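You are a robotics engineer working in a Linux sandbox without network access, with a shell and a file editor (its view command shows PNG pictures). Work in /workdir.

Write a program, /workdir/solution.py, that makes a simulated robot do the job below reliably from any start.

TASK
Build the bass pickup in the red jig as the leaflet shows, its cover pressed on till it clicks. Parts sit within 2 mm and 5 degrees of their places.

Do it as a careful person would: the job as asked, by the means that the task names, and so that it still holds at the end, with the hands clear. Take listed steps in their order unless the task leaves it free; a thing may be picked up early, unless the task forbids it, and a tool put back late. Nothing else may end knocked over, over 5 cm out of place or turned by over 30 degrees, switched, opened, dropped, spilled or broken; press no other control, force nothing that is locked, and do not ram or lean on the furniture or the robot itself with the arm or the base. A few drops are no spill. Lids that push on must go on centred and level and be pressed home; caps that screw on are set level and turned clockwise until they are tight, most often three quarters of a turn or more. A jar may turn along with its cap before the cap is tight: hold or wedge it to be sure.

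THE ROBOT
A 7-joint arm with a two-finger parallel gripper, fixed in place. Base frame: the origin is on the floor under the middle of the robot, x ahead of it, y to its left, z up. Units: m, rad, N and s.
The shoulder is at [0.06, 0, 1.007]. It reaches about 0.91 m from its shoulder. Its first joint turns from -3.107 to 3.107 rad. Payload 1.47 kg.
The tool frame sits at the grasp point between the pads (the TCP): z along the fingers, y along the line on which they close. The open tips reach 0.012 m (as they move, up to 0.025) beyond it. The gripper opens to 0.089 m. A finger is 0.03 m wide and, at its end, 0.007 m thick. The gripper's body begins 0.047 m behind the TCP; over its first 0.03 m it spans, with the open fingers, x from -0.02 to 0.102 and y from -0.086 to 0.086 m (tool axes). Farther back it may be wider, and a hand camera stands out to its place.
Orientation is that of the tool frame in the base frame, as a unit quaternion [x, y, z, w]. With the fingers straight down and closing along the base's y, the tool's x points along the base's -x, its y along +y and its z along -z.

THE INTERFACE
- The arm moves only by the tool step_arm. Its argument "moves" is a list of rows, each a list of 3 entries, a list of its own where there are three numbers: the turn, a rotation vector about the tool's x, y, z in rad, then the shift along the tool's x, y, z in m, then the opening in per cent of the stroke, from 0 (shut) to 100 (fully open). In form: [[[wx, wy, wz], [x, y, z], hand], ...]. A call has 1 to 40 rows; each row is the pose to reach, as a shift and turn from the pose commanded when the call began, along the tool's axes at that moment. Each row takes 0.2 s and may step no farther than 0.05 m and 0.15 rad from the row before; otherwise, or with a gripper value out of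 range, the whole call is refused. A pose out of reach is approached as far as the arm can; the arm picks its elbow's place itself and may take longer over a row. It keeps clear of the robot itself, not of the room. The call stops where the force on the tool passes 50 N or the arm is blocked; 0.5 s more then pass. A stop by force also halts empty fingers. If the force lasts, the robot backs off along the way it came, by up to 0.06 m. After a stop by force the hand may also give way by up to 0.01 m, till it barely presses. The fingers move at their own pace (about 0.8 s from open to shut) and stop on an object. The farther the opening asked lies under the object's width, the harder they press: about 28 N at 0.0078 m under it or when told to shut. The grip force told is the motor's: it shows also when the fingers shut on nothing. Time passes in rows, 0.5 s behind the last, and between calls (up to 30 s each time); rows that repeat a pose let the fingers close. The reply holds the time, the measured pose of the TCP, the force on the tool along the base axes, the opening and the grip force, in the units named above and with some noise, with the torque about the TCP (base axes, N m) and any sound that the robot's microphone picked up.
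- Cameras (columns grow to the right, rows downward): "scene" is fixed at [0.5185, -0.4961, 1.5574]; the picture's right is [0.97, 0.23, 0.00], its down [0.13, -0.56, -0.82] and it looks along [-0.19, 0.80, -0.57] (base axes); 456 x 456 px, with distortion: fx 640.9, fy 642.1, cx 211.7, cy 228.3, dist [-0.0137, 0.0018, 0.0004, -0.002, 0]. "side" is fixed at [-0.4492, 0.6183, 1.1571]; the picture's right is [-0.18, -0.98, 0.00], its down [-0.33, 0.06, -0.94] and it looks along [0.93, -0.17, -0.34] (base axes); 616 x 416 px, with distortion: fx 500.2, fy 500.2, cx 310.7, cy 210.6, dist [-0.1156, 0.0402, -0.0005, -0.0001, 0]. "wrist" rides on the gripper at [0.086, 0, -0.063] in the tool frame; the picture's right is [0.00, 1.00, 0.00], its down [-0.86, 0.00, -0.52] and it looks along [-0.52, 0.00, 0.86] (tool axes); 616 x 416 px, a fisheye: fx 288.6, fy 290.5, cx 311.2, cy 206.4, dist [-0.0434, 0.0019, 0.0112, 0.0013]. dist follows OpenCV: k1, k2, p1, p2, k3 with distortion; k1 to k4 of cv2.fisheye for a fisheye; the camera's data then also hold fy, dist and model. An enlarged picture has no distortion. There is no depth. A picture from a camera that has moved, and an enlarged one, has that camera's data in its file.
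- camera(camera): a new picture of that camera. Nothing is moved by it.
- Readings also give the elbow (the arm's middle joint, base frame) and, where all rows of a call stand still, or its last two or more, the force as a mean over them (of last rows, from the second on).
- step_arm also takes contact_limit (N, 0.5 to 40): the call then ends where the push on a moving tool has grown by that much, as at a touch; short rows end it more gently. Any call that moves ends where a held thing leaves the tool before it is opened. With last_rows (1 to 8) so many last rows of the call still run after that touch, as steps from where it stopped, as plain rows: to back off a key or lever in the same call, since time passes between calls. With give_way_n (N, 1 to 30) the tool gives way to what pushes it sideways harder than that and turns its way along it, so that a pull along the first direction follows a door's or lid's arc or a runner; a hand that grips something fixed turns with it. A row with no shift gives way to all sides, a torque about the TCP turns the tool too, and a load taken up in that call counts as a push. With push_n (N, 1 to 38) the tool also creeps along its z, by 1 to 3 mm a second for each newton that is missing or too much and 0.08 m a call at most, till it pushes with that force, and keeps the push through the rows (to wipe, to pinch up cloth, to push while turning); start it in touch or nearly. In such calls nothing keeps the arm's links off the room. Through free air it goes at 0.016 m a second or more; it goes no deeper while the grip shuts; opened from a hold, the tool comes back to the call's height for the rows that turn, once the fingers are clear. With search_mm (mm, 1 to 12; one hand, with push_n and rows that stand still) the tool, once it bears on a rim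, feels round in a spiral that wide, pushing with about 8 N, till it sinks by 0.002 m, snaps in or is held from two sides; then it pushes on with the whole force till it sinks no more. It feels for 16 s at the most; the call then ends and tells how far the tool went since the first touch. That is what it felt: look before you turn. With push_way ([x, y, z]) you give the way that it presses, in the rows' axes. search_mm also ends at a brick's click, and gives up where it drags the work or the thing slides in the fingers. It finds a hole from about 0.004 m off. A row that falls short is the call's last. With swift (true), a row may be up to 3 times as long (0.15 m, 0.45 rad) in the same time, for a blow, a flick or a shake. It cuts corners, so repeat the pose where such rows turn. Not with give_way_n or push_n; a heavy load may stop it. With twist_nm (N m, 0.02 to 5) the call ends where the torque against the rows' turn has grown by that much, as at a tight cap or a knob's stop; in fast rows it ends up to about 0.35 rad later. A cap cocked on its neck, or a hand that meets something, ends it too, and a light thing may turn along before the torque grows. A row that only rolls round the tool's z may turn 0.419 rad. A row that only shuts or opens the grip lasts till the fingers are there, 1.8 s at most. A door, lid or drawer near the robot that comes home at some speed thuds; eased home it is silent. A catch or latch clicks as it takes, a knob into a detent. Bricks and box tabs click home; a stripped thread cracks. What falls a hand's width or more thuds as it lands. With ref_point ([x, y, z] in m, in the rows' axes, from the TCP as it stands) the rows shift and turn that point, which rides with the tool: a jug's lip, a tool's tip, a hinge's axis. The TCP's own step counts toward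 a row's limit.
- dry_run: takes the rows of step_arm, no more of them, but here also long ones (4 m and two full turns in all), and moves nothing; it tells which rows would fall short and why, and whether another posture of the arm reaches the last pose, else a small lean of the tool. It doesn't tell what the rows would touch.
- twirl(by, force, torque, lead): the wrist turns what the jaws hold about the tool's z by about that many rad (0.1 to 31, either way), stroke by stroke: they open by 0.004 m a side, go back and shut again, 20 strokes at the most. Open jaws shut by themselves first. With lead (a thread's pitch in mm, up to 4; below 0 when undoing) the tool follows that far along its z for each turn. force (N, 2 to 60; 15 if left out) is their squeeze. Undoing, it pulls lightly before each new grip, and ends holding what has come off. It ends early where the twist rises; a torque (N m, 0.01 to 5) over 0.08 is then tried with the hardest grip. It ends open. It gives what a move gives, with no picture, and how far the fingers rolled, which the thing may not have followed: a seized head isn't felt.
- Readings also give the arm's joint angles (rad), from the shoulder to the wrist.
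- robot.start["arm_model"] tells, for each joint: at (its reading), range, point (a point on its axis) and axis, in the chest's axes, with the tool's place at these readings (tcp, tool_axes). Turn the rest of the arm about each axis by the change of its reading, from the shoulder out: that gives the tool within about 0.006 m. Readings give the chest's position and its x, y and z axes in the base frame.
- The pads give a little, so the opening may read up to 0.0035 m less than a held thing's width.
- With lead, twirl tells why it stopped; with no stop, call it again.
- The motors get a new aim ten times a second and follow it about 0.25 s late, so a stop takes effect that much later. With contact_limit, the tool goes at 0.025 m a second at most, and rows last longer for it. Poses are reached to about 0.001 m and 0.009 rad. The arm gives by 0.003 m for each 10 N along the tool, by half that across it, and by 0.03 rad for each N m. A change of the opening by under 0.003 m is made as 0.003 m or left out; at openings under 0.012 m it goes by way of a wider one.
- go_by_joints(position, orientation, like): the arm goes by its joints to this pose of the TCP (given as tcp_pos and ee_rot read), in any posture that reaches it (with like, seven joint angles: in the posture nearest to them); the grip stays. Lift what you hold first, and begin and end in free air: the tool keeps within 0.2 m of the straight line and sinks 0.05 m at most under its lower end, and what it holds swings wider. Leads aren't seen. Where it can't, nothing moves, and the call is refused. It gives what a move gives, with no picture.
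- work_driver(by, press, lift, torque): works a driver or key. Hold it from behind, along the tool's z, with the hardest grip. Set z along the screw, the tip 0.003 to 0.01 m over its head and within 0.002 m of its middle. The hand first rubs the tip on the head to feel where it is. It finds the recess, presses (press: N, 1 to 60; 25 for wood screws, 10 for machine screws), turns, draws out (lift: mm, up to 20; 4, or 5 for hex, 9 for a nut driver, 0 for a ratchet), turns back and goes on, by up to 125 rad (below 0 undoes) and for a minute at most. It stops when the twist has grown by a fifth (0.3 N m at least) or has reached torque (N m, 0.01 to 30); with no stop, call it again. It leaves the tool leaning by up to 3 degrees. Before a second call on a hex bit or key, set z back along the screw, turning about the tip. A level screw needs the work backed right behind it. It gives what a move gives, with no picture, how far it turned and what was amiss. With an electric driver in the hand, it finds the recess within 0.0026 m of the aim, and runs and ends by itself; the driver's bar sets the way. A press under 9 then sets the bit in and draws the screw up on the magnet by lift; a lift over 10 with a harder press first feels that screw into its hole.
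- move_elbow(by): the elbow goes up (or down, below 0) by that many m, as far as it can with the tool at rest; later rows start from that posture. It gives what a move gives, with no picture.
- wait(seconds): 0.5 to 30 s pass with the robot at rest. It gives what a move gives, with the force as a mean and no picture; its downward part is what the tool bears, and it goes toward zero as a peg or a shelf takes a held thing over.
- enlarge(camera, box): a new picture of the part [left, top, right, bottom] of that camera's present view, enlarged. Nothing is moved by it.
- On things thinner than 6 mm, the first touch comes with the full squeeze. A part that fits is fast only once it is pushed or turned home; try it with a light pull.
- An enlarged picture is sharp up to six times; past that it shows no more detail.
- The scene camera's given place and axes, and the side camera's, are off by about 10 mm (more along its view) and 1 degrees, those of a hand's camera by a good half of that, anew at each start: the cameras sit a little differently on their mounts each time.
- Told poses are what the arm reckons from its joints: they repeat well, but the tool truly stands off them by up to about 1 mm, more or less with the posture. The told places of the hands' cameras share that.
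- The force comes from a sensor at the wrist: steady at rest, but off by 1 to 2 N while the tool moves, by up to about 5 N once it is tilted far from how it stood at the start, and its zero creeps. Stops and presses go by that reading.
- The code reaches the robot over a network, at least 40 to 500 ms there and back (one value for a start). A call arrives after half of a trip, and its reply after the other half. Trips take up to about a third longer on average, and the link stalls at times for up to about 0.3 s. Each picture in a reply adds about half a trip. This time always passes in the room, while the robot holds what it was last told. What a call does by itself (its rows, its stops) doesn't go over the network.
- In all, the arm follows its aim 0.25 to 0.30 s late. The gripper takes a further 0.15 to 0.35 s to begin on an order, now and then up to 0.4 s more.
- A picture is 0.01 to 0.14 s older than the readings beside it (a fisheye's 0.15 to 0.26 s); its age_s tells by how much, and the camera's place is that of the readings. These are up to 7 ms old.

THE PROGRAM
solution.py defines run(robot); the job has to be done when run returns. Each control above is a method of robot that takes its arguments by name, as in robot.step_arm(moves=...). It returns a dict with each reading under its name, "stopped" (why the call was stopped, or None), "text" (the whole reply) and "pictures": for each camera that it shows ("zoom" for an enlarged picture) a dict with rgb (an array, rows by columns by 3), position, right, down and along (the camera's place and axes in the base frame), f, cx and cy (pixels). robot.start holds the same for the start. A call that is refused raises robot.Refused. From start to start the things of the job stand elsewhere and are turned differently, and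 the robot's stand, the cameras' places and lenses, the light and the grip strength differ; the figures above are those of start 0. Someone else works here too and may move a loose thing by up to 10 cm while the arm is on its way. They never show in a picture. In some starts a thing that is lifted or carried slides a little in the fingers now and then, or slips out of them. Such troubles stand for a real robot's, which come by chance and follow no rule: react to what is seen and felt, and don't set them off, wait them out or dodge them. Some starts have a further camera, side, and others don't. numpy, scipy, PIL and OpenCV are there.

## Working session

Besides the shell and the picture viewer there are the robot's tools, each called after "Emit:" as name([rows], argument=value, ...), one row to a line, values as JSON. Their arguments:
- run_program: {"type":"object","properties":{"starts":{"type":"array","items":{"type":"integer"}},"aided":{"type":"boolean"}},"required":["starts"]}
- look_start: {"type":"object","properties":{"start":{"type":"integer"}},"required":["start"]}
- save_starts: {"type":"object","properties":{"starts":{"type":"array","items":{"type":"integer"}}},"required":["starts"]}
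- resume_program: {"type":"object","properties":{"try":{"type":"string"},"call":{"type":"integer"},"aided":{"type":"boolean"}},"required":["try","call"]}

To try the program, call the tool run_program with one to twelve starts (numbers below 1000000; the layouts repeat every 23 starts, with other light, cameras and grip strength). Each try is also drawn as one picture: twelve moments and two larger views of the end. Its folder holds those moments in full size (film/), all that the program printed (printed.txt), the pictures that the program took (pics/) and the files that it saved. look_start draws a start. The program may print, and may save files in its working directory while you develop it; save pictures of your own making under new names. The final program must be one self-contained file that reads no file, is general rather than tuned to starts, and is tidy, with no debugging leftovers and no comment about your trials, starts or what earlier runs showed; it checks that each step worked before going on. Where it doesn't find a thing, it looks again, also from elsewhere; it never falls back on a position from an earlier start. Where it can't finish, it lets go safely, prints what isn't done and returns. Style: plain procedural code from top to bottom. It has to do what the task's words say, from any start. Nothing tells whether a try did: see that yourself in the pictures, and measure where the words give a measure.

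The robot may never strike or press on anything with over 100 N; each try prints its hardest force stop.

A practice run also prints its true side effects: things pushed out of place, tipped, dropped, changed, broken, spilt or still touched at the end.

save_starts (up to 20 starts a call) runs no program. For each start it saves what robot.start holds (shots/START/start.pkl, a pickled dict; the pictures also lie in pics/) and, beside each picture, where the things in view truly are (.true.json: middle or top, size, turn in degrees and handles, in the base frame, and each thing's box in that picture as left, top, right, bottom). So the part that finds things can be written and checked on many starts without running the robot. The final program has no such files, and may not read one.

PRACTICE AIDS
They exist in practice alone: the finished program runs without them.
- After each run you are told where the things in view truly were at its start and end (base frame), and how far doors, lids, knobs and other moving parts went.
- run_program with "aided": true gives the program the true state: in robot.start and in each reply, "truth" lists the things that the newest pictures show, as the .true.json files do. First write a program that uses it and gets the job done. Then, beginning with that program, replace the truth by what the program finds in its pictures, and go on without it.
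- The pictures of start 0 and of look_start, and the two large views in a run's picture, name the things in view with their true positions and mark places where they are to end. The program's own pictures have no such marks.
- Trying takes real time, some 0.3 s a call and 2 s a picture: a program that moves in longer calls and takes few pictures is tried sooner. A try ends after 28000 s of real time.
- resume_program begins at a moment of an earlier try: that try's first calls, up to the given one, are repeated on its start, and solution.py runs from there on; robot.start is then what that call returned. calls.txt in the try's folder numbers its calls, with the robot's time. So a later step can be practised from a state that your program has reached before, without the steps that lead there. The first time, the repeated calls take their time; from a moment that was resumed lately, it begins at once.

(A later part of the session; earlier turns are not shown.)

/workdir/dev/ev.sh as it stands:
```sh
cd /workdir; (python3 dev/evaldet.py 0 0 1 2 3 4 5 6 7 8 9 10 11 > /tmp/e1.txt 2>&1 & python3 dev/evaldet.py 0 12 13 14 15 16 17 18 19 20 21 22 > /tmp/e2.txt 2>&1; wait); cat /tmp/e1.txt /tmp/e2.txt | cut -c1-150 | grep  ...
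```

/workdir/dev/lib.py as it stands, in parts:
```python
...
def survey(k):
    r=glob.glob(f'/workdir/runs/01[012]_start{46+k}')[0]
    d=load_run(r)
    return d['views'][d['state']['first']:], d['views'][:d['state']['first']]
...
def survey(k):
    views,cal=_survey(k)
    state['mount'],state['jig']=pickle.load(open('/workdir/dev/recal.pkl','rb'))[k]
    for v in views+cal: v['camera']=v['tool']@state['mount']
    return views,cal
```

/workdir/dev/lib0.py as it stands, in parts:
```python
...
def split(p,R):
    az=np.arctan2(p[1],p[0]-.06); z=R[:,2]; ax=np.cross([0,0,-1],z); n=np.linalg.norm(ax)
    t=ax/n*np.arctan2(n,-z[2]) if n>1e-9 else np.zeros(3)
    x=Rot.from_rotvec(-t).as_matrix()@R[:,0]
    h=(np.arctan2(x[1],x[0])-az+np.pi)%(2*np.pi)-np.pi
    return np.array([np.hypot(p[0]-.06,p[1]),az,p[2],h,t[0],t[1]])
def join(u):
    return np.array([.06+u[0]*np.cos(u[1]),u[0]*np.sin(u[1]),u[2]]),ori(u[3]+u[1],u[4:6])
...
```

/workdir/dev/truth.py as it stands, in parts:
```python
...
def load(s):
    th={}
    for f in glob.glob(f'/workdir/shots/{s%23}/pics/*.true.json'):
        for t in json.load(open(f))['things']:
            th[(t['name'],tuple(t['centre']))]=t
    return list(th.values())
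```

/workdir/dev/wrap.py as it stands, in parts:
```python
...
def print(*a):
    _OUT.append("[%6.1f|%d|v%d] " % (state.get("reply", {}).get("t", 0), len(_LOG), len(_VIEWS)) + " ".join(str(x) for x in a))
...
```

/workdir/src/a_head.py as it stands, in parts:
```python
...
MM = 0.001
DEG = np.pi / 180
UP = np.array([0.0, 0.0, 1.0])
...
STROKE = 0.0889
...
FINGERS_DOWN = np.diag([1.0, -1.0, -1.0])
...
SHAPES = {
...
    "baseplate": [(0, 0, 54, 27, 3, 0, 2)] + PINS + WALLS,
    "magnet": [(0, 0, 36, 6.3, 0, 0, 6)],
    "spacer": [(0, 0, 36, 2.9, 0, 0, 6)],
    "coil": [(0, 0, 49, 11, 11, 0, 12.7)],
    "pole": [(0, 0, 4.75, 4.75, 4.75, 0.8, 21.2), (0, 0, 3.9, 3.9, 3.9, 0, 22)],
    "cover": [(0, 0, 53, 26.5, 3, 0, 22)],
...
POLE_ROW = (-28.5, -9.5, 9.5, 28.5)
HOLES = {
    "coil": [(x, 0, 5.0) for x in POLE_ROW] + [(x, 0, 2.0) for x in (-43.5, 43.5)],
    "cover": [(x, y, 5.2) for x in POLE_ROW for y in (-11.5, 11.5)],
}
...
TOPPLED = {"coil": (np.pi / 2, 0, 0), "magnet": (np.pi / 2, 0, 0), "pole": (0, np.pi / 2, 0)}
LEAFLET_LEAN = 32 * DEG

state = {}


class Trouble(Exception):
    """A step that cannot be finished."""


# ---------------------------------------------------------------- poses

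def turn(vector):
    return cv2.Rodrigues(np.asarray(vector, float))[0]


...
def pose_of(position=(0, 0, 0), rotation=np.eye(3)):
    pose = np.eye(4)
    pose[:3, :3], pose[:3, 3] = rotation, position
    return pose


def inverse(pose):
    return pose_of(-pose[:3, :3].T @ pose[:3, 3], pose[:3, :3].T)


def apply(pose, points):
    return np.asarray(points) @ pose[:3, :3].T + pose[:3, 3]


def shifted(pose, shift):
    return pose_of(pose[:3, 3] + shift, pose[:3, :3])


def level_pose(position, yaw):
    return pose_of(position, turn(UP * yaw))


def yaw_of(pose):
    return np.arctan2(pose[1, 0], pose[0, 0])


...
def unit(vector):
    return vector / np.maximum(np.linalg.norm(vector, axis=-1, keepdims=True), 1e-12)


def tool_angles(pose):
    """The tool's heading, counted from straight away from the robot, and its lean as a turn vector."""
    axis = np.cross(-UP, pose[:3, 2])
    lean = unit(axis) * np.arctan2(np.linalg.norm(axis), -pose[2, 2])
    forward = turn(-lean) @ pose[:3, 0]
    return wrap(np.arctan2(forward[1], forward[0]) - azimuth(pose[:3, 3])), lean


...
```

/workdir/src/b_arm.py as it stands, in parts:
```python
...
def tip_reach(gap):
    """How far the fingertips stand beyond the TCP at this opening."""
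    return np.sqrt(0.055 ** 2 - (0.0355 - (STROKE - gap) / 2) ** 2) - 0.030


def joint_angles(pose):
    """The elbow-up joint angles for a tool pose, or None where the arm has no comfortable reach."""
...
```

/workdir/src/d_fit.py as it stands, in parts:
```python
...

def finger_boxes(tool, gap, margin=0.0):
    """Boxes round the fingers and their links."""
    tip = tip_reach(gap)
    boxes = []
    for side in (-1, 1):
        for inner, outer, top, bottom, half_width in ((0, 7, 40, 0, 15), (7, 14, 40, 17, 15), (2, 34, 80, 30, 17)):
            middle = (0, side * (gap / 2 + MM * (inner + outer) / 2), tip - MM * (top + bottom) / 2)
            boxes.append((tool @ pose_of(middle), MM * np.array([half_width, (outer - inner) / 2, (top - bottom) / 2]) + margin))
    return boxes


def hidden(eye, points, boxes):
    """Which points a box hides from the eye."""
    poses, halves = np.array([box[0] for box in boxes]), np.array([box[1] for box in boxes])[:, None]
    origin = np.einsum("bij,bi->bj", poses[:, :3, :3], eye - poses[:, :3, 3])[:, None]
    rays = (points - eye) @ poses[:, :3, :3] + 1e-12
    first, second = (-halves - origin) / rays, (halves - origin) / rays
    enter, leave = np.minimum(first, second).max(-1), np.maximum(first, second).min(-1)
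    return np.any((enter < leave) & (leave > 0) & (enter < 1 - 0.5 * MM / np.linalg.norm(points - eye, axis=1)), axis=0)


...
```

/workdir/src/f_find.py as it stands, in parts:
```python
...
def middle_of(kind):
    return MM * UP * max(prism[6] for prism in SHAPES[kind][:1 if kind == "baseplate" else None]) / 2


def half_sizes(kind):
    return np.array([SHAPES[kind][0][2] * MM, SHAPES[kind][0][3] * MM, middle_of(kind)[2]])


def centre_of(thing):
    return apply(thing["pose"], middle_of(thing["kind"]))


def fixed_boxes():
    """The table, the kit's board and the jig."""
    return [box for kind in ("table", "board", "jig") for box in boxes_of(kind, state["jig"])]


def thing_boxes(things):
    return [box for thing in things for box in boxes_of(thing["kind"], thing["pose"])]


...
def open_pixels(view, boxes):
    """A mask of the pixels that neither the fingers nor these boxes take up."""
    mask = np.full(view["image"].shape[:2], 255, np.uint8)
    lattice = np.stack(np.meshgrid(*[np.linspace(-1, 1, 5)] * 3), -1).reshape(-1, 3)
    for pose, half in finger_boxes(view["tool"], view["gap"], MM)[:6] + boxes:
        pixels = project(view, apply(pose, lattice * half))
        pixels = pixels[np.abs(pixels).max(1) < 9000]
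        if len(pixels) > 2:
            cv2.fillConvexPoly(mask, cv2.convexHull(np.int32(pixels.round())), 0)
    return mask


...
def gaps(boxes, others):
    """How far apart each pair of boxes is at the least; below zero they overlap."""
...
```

```bash
cd /workdir; python3 - <<'E'
p='src/a_head.py'
s=open(p).read()
s=s.replace('"magnet": [(0, 0, 36, 6.3, 0, 0, 6)]','"magnet": [(0, 0, 35.95, 6.15, 0, 0.25, 5.75)]')
s=s.replace('"spacer": [(0, 0, 36, 2.9, 0, 0, 6)]','"spacer": [(0, 0, 35.95, 2.8, 0, 0.2, 5.75)]')
s=s.replace('"coil": [(0, 0, 49, 11, 11, 0, 12.7)]','"coil": [(0, 0, 49.2, 11, 11, 0, 12.5)]')
s=s.replace('(0, 0, 4.75, 4.75, 4.75, 0.8, 21.2), (0, 0, 3.9, 3.9, 3.9, 0, 22)','(0, 0, 4.7, 4.7, 4.7, 0.8, 20.9), (0, 0, 3.9, 3.9, 3.9, 0, 21.7)')
s=s.replace('"cover": [(0, 0, 53, 26.5, 3, 0, 22)]','"cover": [(0, 0, 52.9, 26.5, 3, 0.2, 21.4)]')
s=s.replace('(0, 0, 54, 27, 3, 0, 2)','(0, 0, 53.8, 26.8, 3, 0, 2)')
s=s.replace('[(x, 0, 5.0) for x in POLE_ROW] + [(x, 0, 2.0) for x in (-43.5, 43.5)]','[(x, 0, 4.85) for x in POLE_ROW] + [(x, 0, 1.85) for x in (-43.5, 43.5)]')
s=s.replace('(x, y, 5.2) for x','(x, y, 5.1) for x')
s=s.replace('''LEAFLET_LEAN = 32 * DEG
''','''LEAFLET_LEAN = 32 * DEG

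# The leaflet's steps: a part and its seat (mm), in the jig for the baseplate and on the baseplate for the rest.
STEPS = ([("baseplate", (0, 0, 0)), ("magnet", (0, 0, 2))] + [("spacer", (0, y, 2)) for y in (19.5, -19.5)]
         + [("coil", (0, y, 8)) for y in (11.5, -11.5)] + [("pole", (x, y, 2)) for y in (11.5, -11.5) for x in POLE_ROW]
         + [("cover", (0, 0, 2))])
# In mm: how deep the pads should and must take a part, how far over its seat its guides begin, and it may be let go.
BITES = {"baseplate": (3.0, 1.3), "magnet": (4.8, 2.5), "spacer": (4.3, 2.5), "coil": (7, 3), "pole": (8, 5), "cover": (13, 3)}
GUIDES = {"baseplate": 3, "magnet": 3, "spacer": 3, "coil": 9, "pole": 18.5, "cover": 22}
DROPS = {"baseplate": 1.6, "magnet": 1, "spacer": 1, "coil": 6, "pole": 10, "cover": 0}
STEEP = 60 * DEG
''')
open(p,'w').write(s)
p='src/d_fit.py'
s=open(p).read()
a=s.index('def finger_boxes('); b=s.index('def hidden(')
s=s[:a]+'''def finger_boxes(tool, gap, margin=0.0, stroke=0.0):
    """Boxes round the fingers and their links, as they sweep from this gap to one wider by the stroke."""
    tip = tip_reach(gap)
    boxes = []
    for inner, outer, top, bottom, half_width in ((0, 7, 40, 0, 15), (7, 14, 34, 16, 15), (2, 23, 50, 32, 17), (2, 36, 85, 48, 19)):
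        outer += stroke / MM / 2
        for side in (-1, 1):
            middle = (0, side * (gap / 2 + MM * (inner + outer) / 2), tip - MM * (top + bottom) / 2)
            boxes.append((tool @ pose_of(middle), MM * np.array([half_width, (outer - inner) / 2, (top - bottom) / 2]) + margin))
    return boxes


def hand_boxes(tool, gap, stroke=0.0):
    """Boxes round the fingers, the gripper's body, the wrist and the camera."""
    parts = (((0, 0, -63), (22, 55, 17)), ((0, 0, -200), (45, 60, 122)), ((62, 0, -80), (43, 32, 34)))
    return finger_boxes(tool, gap, stroke=stroke) + [(tool @ pose_of(MM * np.array(at)), MM * np.array(half)) for at, half in parts]


'''+s[b:]
open(p,'w').write(s)
p='src/f_find.py'
s=open(p).read()
s=s.replace('''    return MM * UP * max(prism[6] for prism in SHAPES[kind][:1 if kind == "baseplate" else None]) / 2
''','''    return MM * UP * (SHAPES[kind][0][5] + SHAPES[kind][0][6]) / 2
''')
s=s.replace('finger_boxes(view["tool"], view["gap"], MM)[:6]','finger_boxes(view["tool"], view["gap"], MM)')
open(p,'w').write(s)
E
cat > src/g_plan.py <<'E'
# ---------------------------------------------------------------- planning grips

def obstacles(things, room):
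    """Boxes that the hand has to keep out of: the furniture and what is built, widened by the room, and loose things."""
    level = fixed_boxes() + thing_boxes(state["built"])
    return ([(pose, half + (room, room, 0)) for pose, half in level] + [(pose, half + room) for pose, half in thing_boxes(things)]
            + [(pose, half + room + MM) for pose, half in state["leaflet"]])


def near(boxes, point, distance):
    """Those boxes that come within a distance of a point."""
    return [box for box in boxes if np.linalg.norm(np.maximum(np.abs(apply(inverse(box[0]), point)) - box[1], 0)) < distance]


def upright(thing):
    return abs(thing["pose"][2, 2]) > 0.7


def seat_pose(kind, seat):
    base = state["jig"] if kind == "baseplate" else state["built"][0]["pose"]
    return base @ pose_of(MM * np.array(seat))


def grip_frames(thing):
    """Frames in a part's middle whose y is a line along which the fingers can close and whose z is up.

    Each comes with the half sizes of the two faces that the pads would meet, the y size being half the width.
    """
    kind, rotation, half = thing["kind"], thing["pose"][:3, :3], half_sizes(thing["kind"])
    if kind == "pole" and upright(thing):
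        turns = [(rotation @ turn(UP * yaw), half * (0, 1, 0.93)) for yaw in np.arange(0, np.pi, 15 * DEG)]
    elif kind == "pole":
        side = unit(np.cross(UP, rotation[:, 2]))
        frame = np.stack([rotation[:, 2], side, np.cross(rotation[:, 2], side)], 1)
        turns = [(frame, np.array([0.93 * half[2], half[1], 0])), (frame @ turn(UP * np.pi / 2), half[[0, 2, 1]] * (0.7, 1, 0.7))]
    elif upright(thing):
        turns = [(rotation, half - (SHAPES[kind][0][4] * MM, 0, 0))]
    else:
        frame = rotation @ turn((np.sign(rotation[2, 1]) * -np.pi / 2, 0, 0))
        turns = [(frame @ turn(UP * np.pi / 2), half[[2, 0, 1]]) if 2 * half[0] < STROKE - 0.006 else (frame, half[[0, 2, 1]])]
    return [(pose_of(centre_of(thing), frame @ turn(UP * flip)), half) for frame, half in turns for flip in (0, np.pi)]


def pinch(frame, half, shift, pitch, roll):
    """The tool pose at which both pads just reach a part's faces, the width they meet and the width they must pass."""
    rotation = turn((roll, 0, 0)) @ turn((0, -pitch, 0)) @ FINGERS_DOWN
    faces = np.stack(np.meshgrid(np.linspace(-1, 1, 41), (-1, 1), (-1, 1)), -1).reshape(2, -1, 3) * half @ rotation
    middle = np.array([shift, 0, half[2]]) @ rotation
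    covered = np.abs(faces[..., 0] - middle[0]) < 0.0141
    if not covered.any(1).all():
        return None
    depth = np.where(covered, faces[..., 2], np.inf).min(1).max()
    width = 2 * half[1] * np.cos(roll) + half[2] * abs(np.sin(roll))
    place = rotation @ (middle[0], 0, depth - tip_reach(width))
    return frame @ pose_of(place, rotation), width, np.ptp(faces[..., 1])


def approach(tool):
    """The way out of a grip: back along the fingers, or straight up where they lean far."""
    return -tool[:3, 2] if tool[2, 2] < -0.8 else UP


def fit_in(kind, seat, hold, width):
    """The best way to bring a held part to its seat: its pose there, the height at which to let go, and the cost."""
    best = None
    others = [thing for thing in state["things"] if thing is not state.get("held")]
    boxes = near(obstacles(others, 0.2 * MM), seat[:3, 3], 0.25)
    heading = tool_angles(state["aim"])[0]
    spin = yaw_of(pose_of(rotation=FINGERS_DOWN) @ hold) if kind == "pole" else 0
    for yaw in np.arange(4) * np.pi / 2 if kind == "pole" else (0, np.pi):
        pose = seat @ level_pose(0, yaw + spin)
        tool = pose @ inverse(hold)
        for lift in MM * np.arange(0, DROPS[kind] + 0.1, 0.5):
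            if gaps(hand_boxes(shifted(tool, UP * lift), width, release_stroke(width)), boxes).min() > (0.2 * MM if kind != "baseplate" else -0.1 * MM):
                cost = 150 * lift + 0.15 * abs(tool_angles(tool)[0] - heading) + 0.5 * abs(np.sin(yaw))
                if (best is None or cost < best["cost"]) and joint_angles(shifted(tool, UP * 0.02)) is not None:
                    best = {"pose": pose, "lift": lift, "cost": cost}
                break
    return best


def release_stroke(width):
    """How much the fingers open to let go in a tight place; the gripper has no small openings."""
    return max(0.004, 0.0122 - width)


def steep_grip(frame, half):
    """A grip with the pads' corners on the rear end of a lying pole, from which a quarter turn of the hand stands it up."""
    rotation = turn((0, -STEEP, 0)) @ FINGERS_DOWN
    corner = np.array([0.004 - half[0], 0, 0.5 * MM - half[1]])
    return frame @ pose_of(corner - rotation @ (-0.015, 0, tip_reach(2 * half[1])), rotation)


def steep_plans(thing, others):
    for frame, half in grip_frames(thing)[:2]:
        tool = steep_grip(frame, half)
        clear = gaps(hand_boxes(tool, 2 * half[1], 0.009), obstacles(others, 3 * MM))
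        if abs(frame[2, 0]) < 0.1 and clear[:2].min() > -0.6 * MM and clear[2:].min() > 3 * MM:
            if all(joint_angles(shifted(tool, UP * lift)) is not None for lift in (0, 0.05)):
                yield {"thing": thing, "tool": tool, "width": 2 * half[1], "opening": 2 * half[1] + 0.009,
                       "floor": 0.5 * MM, "direct": False, "cost": 10}


def plan_grip(thing, seat, others):
    """The best grip on a thing, or None. It is direct if the part can go from it straight into the seat."""
    kind = thing["kind"]
    lying = kind == "pole" and not upright(thing)
    wanted, least = MM * np.array((4.2, 2.2) if lying else BITES[kind])
    best = next(steep_plans(thing, others), None) if lying and seat is not None else None
    options = []
    for frame, half in grip_frames(thing):
        shifts = (0, 4, -4, 9, -9) if half[0] < 0.02 else (0, 4, -4, 8, -8, 13, -13, 20, -20, 28, -28, 36, -36, 44, -44)
        for shift in MM * np.array(shifts):
            for pitch in DEG * np.array((0, 6, -6, 12, -12, 18, -18, 24, -24, 32)):
                for roll in DEG * np.array((0, 5, -5, 10, -10, 15, -15, 20, -20)):
                    cost = 60 * abs(shift) + 6 * abs(pitch) + 14 * abs(roll) + 20 * (roll != 0 or not upright(thing))
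                    options.append((cost, frame, half, shift, pitch, roll))
    surroundings = [(spare * MM, near(obstacles(others, room * MM), centre_of(thing), 0.25), penalty)
                    for spare, room, penalty in ((5.5, 6, 0), (4, 3, 0.8), (3, 1.5, 2), (2, 0.7, 5))]
    for cost, frame, half, shift, pitch, roll in sorted(options, key=lambda option: option[0]):
        if best and cost >= best["cost"]:
            break
        pinched = pinch(frame, half, shift, pitch, roll)
        if pinched is None or abs(shift) > half[0] + 0.0095:
            continue
        touching, width, passage = pinched
        for spare, boxes, penalty in surroundings:
            opening = min(STROKE, max(passage + 2 * spare, 0.0122))
            if best and cost + penalty >= best["cost"]:
                break
            room = gaps(hand_boxes(touching @ pose_of((0, 0, least)), width, opening - width), boxes).min()
            if room < 0.4 * MM:
                continue
            if any(joint_angles(shifted(touching, approach(touching) * lift)) is None for lift in (0.025, -least)):
                break
            bites = [bite for bite in np.linspace(wanted, least, 7)
                     if gaps(hand_boxes(touching @ pose_of((0, 0, bite)), width, opening - width), boxes).min() >= 0.4 * MM]
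            for bite in bites:
                tool = touching @ pose_of((0, 0, bite))
                seating = None
                if seat is not None and roll == 0 and upright(thing):
                    seating = fit_in(kind, seat, inverse(tool) @ thing["pose"], width)
                total = cost + penalty + 2.5 * (wanted - bite) / (wanted - least) + 0.2 * abs(tool_angles(tool)[0])
                total += seating["cost"] if seating else 20 * (roll == 0 and upright(thing))
                if best is None or total < best["cost"]:
                    floor = gaps(hand_boxes(tool, width, opening - width), fixed_boxes() + thing_boxes(state["built"])).min()
                    best = {"thing": thing, "tool": tool, "width": width, "opening": opening, "floor": floor,
                            "direct": bool(seating), "cost": total, "info": (shift / MM, pitch / DEG, roll / DEG, bite / MM, spare / MM, seating and seating["lift"] / MM)}
                if seating or seat is None or roll != 0:
                    break
    return best


E
cat > dev/evalplan.py <<'E'
import sys,time; sys.path.insert(0,'/workdir/dev')
from lib import *
for k in [int(a) for a in sys.argv[1:]]:
    survey(k); d=pickle.load(open(f'/tmp/det{k}.pkl','rb')); state['leaflet']=d[-1]; state['things']=[t for t in d[:-1]]; state['built']=[]; t0=time.time(); out=[]
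    for kind,seat in STEPS:
        sp=seat_pose(kind,seat); plans=[]
        c=[t for t in state['things'] if t['kind']==kind and t['merit']>0.43]
        for t in sorted(c,key=lambda t:not upright(t)):
            state['held']=t
            p=plan_grip(t,sp,[o for o in state['things'] if o is not t])
            if p: plans.append(p)
            if p and p['cost']<3.5: break
        if not plans: out.append(kind+' NONE'); t=c[0]
        else:
            p=min(plans,key=lambda p:p['cost']); t=p['thing']
            if p['cost']>3.5: out.append('%s c%.0f %s %s'%(kind[:4],p['cost'],'' if p['direct'] else 'RELAY',np.round([x if x is not None else -1 for x in p['info']],1) if 'info' in p else 'steep'))
        state['things']=[o for o in state['things'] if o is not t]; state['built'].append({'kind':kind,'pose':sp})
    print(k,'%.0fs'%(time.time()-t0),'; '.join(' '.join(o.split()) for o in out))
E
bash dev/ev.sh; (python3 dev/evalplan.py 0 1 2 3 4 5 6 7 8 9 10 11 > /tmp/e1.txt 2>&1 & python3 dev/evalplan.py 12 13 14 15 16 17 18 19 20 21 22 > /tmp/e2.txt 2>&1; wait); cat /tmp/e1.txt /tmp/e2.txt | sed 's/\. / /g'
```

```text
1   pole      e [ 0.1  0.1 -0.5] tilt 0/0 merit 0.46 match 0.60 sup 0.58 n 2.0 cm 0.51 at [315. -43.  -9.]
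4   pole      e [-0.4 -1.4 -3.3] tilt 89/90 merit 0.50 match 0.71 sup 0.64 n 3.1 cm 0.60 at [  84. -132.  -18.]
6   coil      e [ 0.3 -0.3  2.1] tilt 0/0 merit 0.97 match 1.00 sup 0.95 n 2.1 cm 0.78 at [363. -26. -14.]
6   pole      e [-3.   0.5 25.2] tilt 0/90 merit 0.35 match 0.70 sup 0.39 n 1.4 cm 0.76 at [147. 126.   8.]
7   magnet    e [0.2 1.  1.1] tilt 18/0 merit 0.79 match 1.00 sup 0.80 n 2.0 cm 0.99 at [-92. 124. -17.]
7   pole      e [0.2 1.  1. ] tilt 0/0 merit 0.55 match 0.70 sup 0.61 n 3.0 cm 0.64 at [324. -41.  -9.]
7   pole      e [0.6 1.3 0.6] tilt 90/90 merit 0.50 match 0.63 sup 0.63 n 3.1 cm 0.59 at [  80. -127.  -15.]
14   pole      e [-1.8  6.6  8.6] tilt 29/0 merit 0.53 match 0.95 sup 0.31 n 2.0 cm 0.39 at [255. 103.  -1.]
15   pole      e [-9.5  1.6  8.9] tilt 38/0 merit 0.46 match 0.86 sup 0.28 n 2.0 cm 0.39 at [256. 115.  -0.]
18   coil      e [ 0.9 -0.2  0.6] tilt 14/24 merit 0.69 match 0.80 sup 0.77 n 2.0 cm 0.57 at [268. 108. -10.]
18   pole      e [0.8 1.  0.1] tilt 90/90 merit 0.45 match 0.56 sup 0.64 n 4.2 cm 0.53 at [  86. -127.  -15.]
Still running in the background as job /tmp/bash_jobs.1000/ad1208f14a08 (pid 2724).
```

```bash
kill -- -$(cat /tmp/bash_jobs.1000/ad1208f14a08/pid) 2>/dev/null; cd /workdir; cat /tmp/e1.txt /tmp/e2.txt | head -100; wc -l src/*.py dev/*
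```

```text
  134 src/a_head.py
   97 src/b_arm.py
   63 src/c_cam.py
  155 src/d_fit.py
  138 src/e_jig.py
  237 src/f_find.py
  153 src/g_plan.py
    5 dev/build.sh
   35 dev/dims.py
    1 dev/ev.sh
   20 dev/evaldet.py
   18 dev/evalplan.py
   42 dev/fitgeo.py
   25 dev/geo.py
   20 dev/k.py
   18 dev/k2.py
   34 dev/k3.py
   33 dev/k4.py
    3 dev/k5.py
   31 dev/k6.py
   16 dev/k7.py
   28 dev/lib.py
   47 dev/lib0.py
   16 dev/main_survey.py
    6 dev/recal.pkl
    8 dev/recal.py
    9 dev/sheet.py
    7 dev/truth.py
   38 dev/wrap.py
 1437 total
```

```bash
cd /workdir; cat src/a_head.py src/b_arm.py src/c_cam.py
```

```text
"""Builds the bass pickup in the red jig: baseplate, magnet, spacers, coils, pole pieces, cover."""
import cv2
import numpy as np
from scipy.ndimage import gaussian_filter1d
from scipy.optimize import least_squares, linprog
from scipy.spatial.transform import Rotation

MM = 0.001
DEG = np.pi / 180
UP = np.array([0.0, 0.0, 1.0])
CORNERS = [(a, b) for a in (-1, 1) for b in (-1, 1)]

# The robot.
SHOULDER = np.array([0.06, 0.0, 1.007])
STROKE = 0.0889
CAMERA_PLACE = np.array([0.086, 0.0, -0.063])
CAMERA_AXES = np.array([[0.0, -0.8561, -0.5168], [1.0, 0.0, 0.0], [0.0, -0.5168, 0.8561]])
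FINGERS_DOWN = np.diag([1.0, -1.0, -1.0])
USUAL_JIG_HEIGHT = 0.76

# A shape is a list of upright prisms: x, y, half length, half width, corner radius, bottom, top (mm).
BRACKETS = [prism for a, b in CORNERS for prism in (
    (a * 57.05, b * 23.45, 2.6, 9.25, 0, 0, 3), (a * 46.3, b * 30.15, 8.2, 2.55, 0, 0, 3))]
PINS = [(a * 43.5, b * 11.5, 1.7, 1.7, 1.7, 2, 17) for a, b in CORNERS]
WALLS = [prism for a, b in CORNERS for prism in (
    (a * 36.5, b * 11.6, 2.5, 4.85, 0, 2, 5), (a * 33.5, b * 23.6, 5.5, 0.7, 0, 2, 5))]
SHAPES = {
    "jig": [(0, 0, 74.9, 45.9, 5, -10, -1.3)] + BRACKETS,
    "baseplate": [(0, 0, 53.8, 26.8, 3, 0, 2)] + PINS + WALLS,
    "magnet": [(0, 0, 35.95, 6.15, 0, 0.25, 5.75)],
    "spacer": [(0, 0, 35.95, 2.8, 0, 0.2, 5.75)],
    "coil": [(0, 0, 49.2, 11, 11, 0, 12.5)],
    "pole": [(0, 0, 4.7, 4.7, 4.7, 0.8, 20.9), (0, 0, 3.9, 3.9, 3.9, 0, 21.7)],
    "cover": [(0, 0, 52.9, 26.5, 3, 0.2, 21.4)],
    "board": [(0, 0, 255, 115, 5, -20, -12), (173, -72, 68, 36, 4, -12, -5), (0, 0, 75, 46, 5, -12, 0),
              (-205, -31.5, 4, 76, 0, -12, -5), (-155, -31.5, 4, 76, 0, -12, -5)],
    "table": [(0, 300, 900, 540, 0, -60, -20)],
}
POLE_ROW = (-28.5, -9.5, 9.5, 28.5)
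HOLES = {
    "coil": [(x, 0, 4.85) for x in POLE_ROW] + [(x, 0, 1.85) for x in (-43.5, 43.5)],
    "cover": [(x, y, 5.1) for x in POLE_ROW for y in (-11.5, 11.5)],
}

# Colours as logarithms, relative to the board's wood: red to green and blue to green (mean, spread), brightness (range).
COLOURS = {
    "cover": ((-0.15, 0.06), (0.24, 0.07), (-0.05, 0.65)),
    "baseplate": ((0.01, 0.14), (-0.50, 0.22), (-1.1, 1.0)),
    "coil": ((-0.17, 0.08), (0.31, 0.09), (-1.9, -0.6)),
    "magnet": ((-0.17, 0.07), (0.33, 0.08), (-1.15, -0.55)),
    "spacer": ((0.35, 0.11), (0.06, 0.10), (-1.2, -0.3)),
    "pole": ((-0.14, 0.07), (0.23, 0.09), (-0.45, 1.2)),
}
COUNTS = {"cover": 1, "baseplate": 1, "coil": 2, "magnet": 1, "spacer": 2, "pole": 8}
TOPPLED = {"coil": (np.pi / 2, 0, 0), "magnet": (np.pi / 2, 0, 0), "pole": (0, np.pi / 2, 0)}
LEAFLET_LEAN = 32 * DEG

# The leaflet's steps: a part and its seat (mm), in the jig for the baseplate and on the baseplate for the rest.
STEPS = ([("baseplate", (0, 0, 0)), ("magnet", (0, 0, 2))] + [("spacer", (0, y, 2)) for y in (19.5, -19.5)]
         + [("coil", (0, y, 8)) for y in (11.5, -11.5)] + [("pole", (x, y, 2)) for y in (11.5, -11.5) for x in POLE_ROW]
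         + [("cover", (0, 0, 2))])
# In mm: how deep the pads should and must take a part, how far over its seat its guides begin, and it may be let go.
BITES = {"baseplate": (3.0, 1.3), "magnet": (4.8, 2.5), "spacer": (4.3, 2.5), "coil": (7, 3), "pole": (8, 5), "cover": (13, 3)}
GUIDES = {"baseplate": 3, "magnet": 3, "spacer": 3, "coil": 9, "pole": 18.5, "cover": 22}
DROPS = {"baseplate": 1.6, "magnet": 1, "spacer": 1, "coil": 6, "pole": 10, "cover": 0}
STEEP = 60 * DEG

state = {}


class Trouble(Exception):
    """A step that cannot be finished."""


# ---------------------------------------------------------------- poses

def turn(vector):
    return cv2.Rodrigues(np.asarray(vector, float))[0]


def turn_vector(rotation):
    return Rotation.from_matrix(rotation).as_rotvec()


def pose_of(position=(0, 0, 0), rotation=np.eye(3)):
    pose = np.eye(4)
    pose[:3, :3], pose[:3, 3] = rotation, position
    return pose


def inverse(pose):
    return pose_of(-pose[:3, :3].T @ pose[:3, 3], pose[:3, :3].T)


def apply(pose, points):
    return np.asarray(points) @ pose[:3, :3].T + pose[:3, 3]


def shifted(pose, shift):
    return pose_of(pose[:3, 3] + shift, pose[:3, :3])


def level_pose(position, yaw):
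    return pose_of(position, turn(UP * yaw))


def yaw_of(pose):
    return np.arctan2(pose[1, 0], pose[0, 0])


def wrap(angle):
    return (angle + np.pi) % (2 * np.pi) - np.pi


def azimuth(point):
    return np.arctan2(point[1] - SHOULDER[1], point[0] - SHOULDER[0])


def unit(vector):
    return vector / np.maximum(np.linalg.norm(vector, axis=-1, keepdims=True), 1e-12)


def tool_angles(pose):
    """The tool's heading, counted from straight away from the robot, and its lean as a turn vector."""
    axis = np.cross(-UP, pose[:3, 2])
    lean = unit(axis) * np.arctan2(np.linalg.norm(axis), -pose[2, 2])
    forward = turn(-lean) @ pose[:3, 0]
    return wrap(np.arctan2(forward[1], forward[0]) - azimuth(pose[:3, 3])), lean


def tool_pose(position, heading, lean=np.zeros(3)):
    return pose_of(position, turn(lean) @ turn(UP * (heading + azimuth(position))) @ FINGERS_DOWN)


# ---------------------------------------------------------------- the arm

def tip_reach(gap):
    """How far the fingertips stand beyond the TCP at this opening."""
    return np.sqrt(0.055 ** 2 - (0.0355 - (STROKE - gap) / 2) ** 2) - 0.030


def joint_angles(pose):
    """The elbow-up joint angles for a tool pose, or None where the arm has no comfortable reach."""
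    model = state["arm"]
    heading = tool_angles(pose)[0]
    angles = np.array([azimuth(pose[:3, 3]), 0.4, 0.0, 1.8, 0.0, 0.9, -heading])
    if abs(heading) > 172 * DEG:
        return None
    for _ in range(25):
        chain, axes, points = pose_of(state["chest"]), [], []
        for axis, point, change in zip(model["axis"], model["point"], angles - model["at"]):
            axes.append(chain[:3, :3] @ axis)
            points.append(apply(chain, point))
            rotation = turn(axis * change)
            chain = chain @ pose_of(point - rotation @ point, rotation)
        tool = chain @ pose_of(model["tcp"], model["tool_axes"].T)
        error = np.r_[pose[:3, 3] - tool[:3, 3], turn_vector(pose[:3, :3] @ tool[:3, :3].T)]
        if np.abs(error).max() < 0.001:
            inside = np.all((angles > model["range"][:, 0] + 0.12) & (angles < model["range"][:, 1] - 0.08))
            return angles if inside and angles[3] > 0.72 else None
        jacobian = np.vstack([np.cross(axes, tool[:3, 3] - points).T, np.transpose(axes)])
        jacobian[:, 2] = 0
        step = jacobian.T @ np.linalg.solve(jacobian @ jacobian.T + 1e-4 * np.eye(6), error)
        angles = angles + step / max(1.0, np.abs(step).max() / 0.4)
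    return None


def take_readings(reply, trust=1.0):
    """Notes a reply. The commanded pose is not told, so its estimate is drawn toward the measured one."""
    tool = pose_of(reply["tcp_pos"], Rotation.from_quat(reply["ee_rot"]).as_matrix())
    aim = state.get("aim", tool)
    drift = turn_vector(tool[:3, :3] @ aim[:3, :3].T)
    state["aim"] = pose_of(aim[:3, 3] + trust * (tool[:3, 3] - aim[:3, 3]), turn(trust * drift) @ aim[:3, :3])
    state.update(tool=tool, gap=reply["finger_gap"], joints=np.array(reply["joint angles"]), reply=reply)


def follow(robot, path, **options):
    """Runs a list of tool poses, one a row. True if the arm got through all of them."""
    hand = float(np.clip(100 * state["opening"] / STROKE, 0, 100))
    while path:
        back = inverse(state["aim"])
        rows = [back @ pose for pose in path[:40]]
        turned = np.cumsum([0] + [np.linalg.norm(turn_vector(a[:3, :3].T @ b[:3, :3])) for a, b in zip(rows, rows[1:])])
        count = int(np.sum(turned < 2.8))
        moves = [[turn_vector(row[:3, :3]).tolist(), row[:3, 3].tolist(), hand] for row in rows[:count]]
        reply = robot.step_arm(moves=moves, **options)
        state["aim"], path = path[count - 1], path[count:]
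        complete = not reply["stopped"] and "out of reach" not in reply["text"]
        take_readings(reply, 0.4 if complete and "push_n" not in options else 1.0)
        if not complete:
            return False
    return True


def line(start, goal, stride=0.045):
    """Rows from one pose to another. The hand turns the way round that its last joint allows."""
    (heading0, lean0), (heading1, lean1) = tool_angles(start), tool_angles(goal)
    count = max(1, int(np.ceil(np.linalg.norm(goal[:3, 3] - start[:3, 3]) / stride)))
    while True:
        path = [tool_pose(start[:3, 3] + t * (goal[:3, 3] - start[:3, 3]), heading0 + t * (heading1 - heading0),
                          lean0 + t * (lean1 - lean0)) for t in np.linspace(0, 1, count + 1)]
        steps = [np.linalg.norm(turn_vector(a[:3, :3].T @ b[:3, :3])) for a, b in zip(path, path[1:])]
        if max(steps) < 0.14:
            return path[1:]
        count += 1


def move(robot, goal, stride=0.045, rest=0, **options):
    return follow(robot, line(state["aim"], goal, stride) + [goal] * rest, **options)


def set_opening(robot, opening):
    state["opening"] = opening
    return follow(robot, [state["aim"]])


def go_by_joints(robot, goal):
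    """Goes to a pose in free air and ends in the elbow-up posture."""
    angles = joint_angles(goal)
    if angles is None:
        return False
    try:
        reply = robot.go_by_joints(position=goal[:3, 3].tolist(), like=angles.tolist(),
                                   orientation=Rotation.from_matrix(goal[:3, :3]).as_quat().tolist())
    except robot.Refused:
        return False
    state["aim"] = goal
    take_readings(reply, 1.0 if reply["stopped"] else 0.4)
    return not reply["stopped"]


# ---------------------------------------------------------------- pictures

def make_view(picture):
    """A picture with its camera's pose (right, down, along) and lens."""
    axes = np.stack([picture["right"], picture["down"], picture["along"]], 1)
    return {"image": picture["rgb"].astype(np.float32), "camera": pose_of(picture["position"], axes),
            "focal": np.array([picture["f"], picture.get("fy", picture["f"])]),
            "centre": np.array([picture["cx"], picture["cy"]]),
            "fisheye": picture.get("model") == "fisheye", "dist": picture.get("dist")}


def project(view, points):
    """Pixels of base-frame points. Points behind the camera land far outside the picture."""
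    local = (points - view["camera"][:3, 3]) @ view["camera"][:3, :3]
    flat = local[..., :2] / np.maximum(local[..., 2:], 1e-4)
    if view["dist"] is not None:
        k = view["dist"]
        radius = np.maximum(np.linalg.norm(flat, axis=-1, keepdims=True), 1e-9)
        if view["fisheye"]:
            angle = np.arctan(radius)
            flat = flat / radius * angle * (1 + k[0] * angle ** 2 + k[1] * angle ** 4 + k[2] * angle ** 6)
        else:
            flat = flat * (1 + k[0] * np.minimum(radius, 1) ** 2 + k[1] * np.minimum(radius, 1) ** 4)
    return np.where(local[..., 2:] > 0.01, flat * view["focal"] + view["centre"], -1e4)


def sample(image, pixels, border=cv2.BORDER_CONSTANT):
    pixels = np.clip(pixels, -1e4, 1e4).astype(np.float32)
    return cv2.remap(image, pixels[..., 0], pixels[..., 1], cv2.INTER_LINEAR, borderMode=border)


def in_picture(view, pixels, margin=3):
    return np.all((pixels > margin) & (pixels < np.array(view["image"].shape[1::-1]) - 1 - margin), axis=-1)


def plane_grid(frame, half_length, half_width, step):
    """Base-frame points of a grid in the x-y plane of a frame, as rows (y) by columns (x)."""
    x, y = np.meshgrid(np.arange(-half_length, half_length, step), np.arange(-half_width, half_width, step))
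    return apply(frame, np.stack([x, y, 0 * x], -1))


def take_view(robot, points):
    """An enlarged picture from the hand's camera that covers these points. The arm has to be at rest."""
    lens = dict(state["lens"], camera=state["tool"] @ state["mount"])
    pixels = project(lens, points)
    height, width = lens["image"].shape[:2]
    half = int(np.clip(np.ptp(pixels, axis=0).max() / 2 + 6, 52, 150))
    u, v = np.clip((pixels.min(0) + pixels.max(0)) / 2, half, (width - half, height - half)).astype(int).tolist()
    reply = robot.enlarge(camera="wrist", box=[u - half, v - half, u + half, v + half])
    view = make_view(reply["pictures"]["zoom"])
    view["tool"] = pose_of(state["tool"][:3, 3], view["camera"][:3, :3] @ CAMERA_AXES.T)
    view["camera"] = view["tool"] @ state["mount"]
    view["gap"] = state["gap"]
    return view


def looking_pose(point, distance, heading, slant=22 * DEG, lean=np.zeros(3)):
    """A tool pose from which the camera sees the point at this distance and slant to the fingers."""
    sight = state["mount"][:3, 3] + distance * np.array([-np.sin(slant), 0, np.cos(slant)])
    rotation = tool_pose(point, heading, lean)[:3, :3]
    return pose_of(point - rotation @ sight, rotation)
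```

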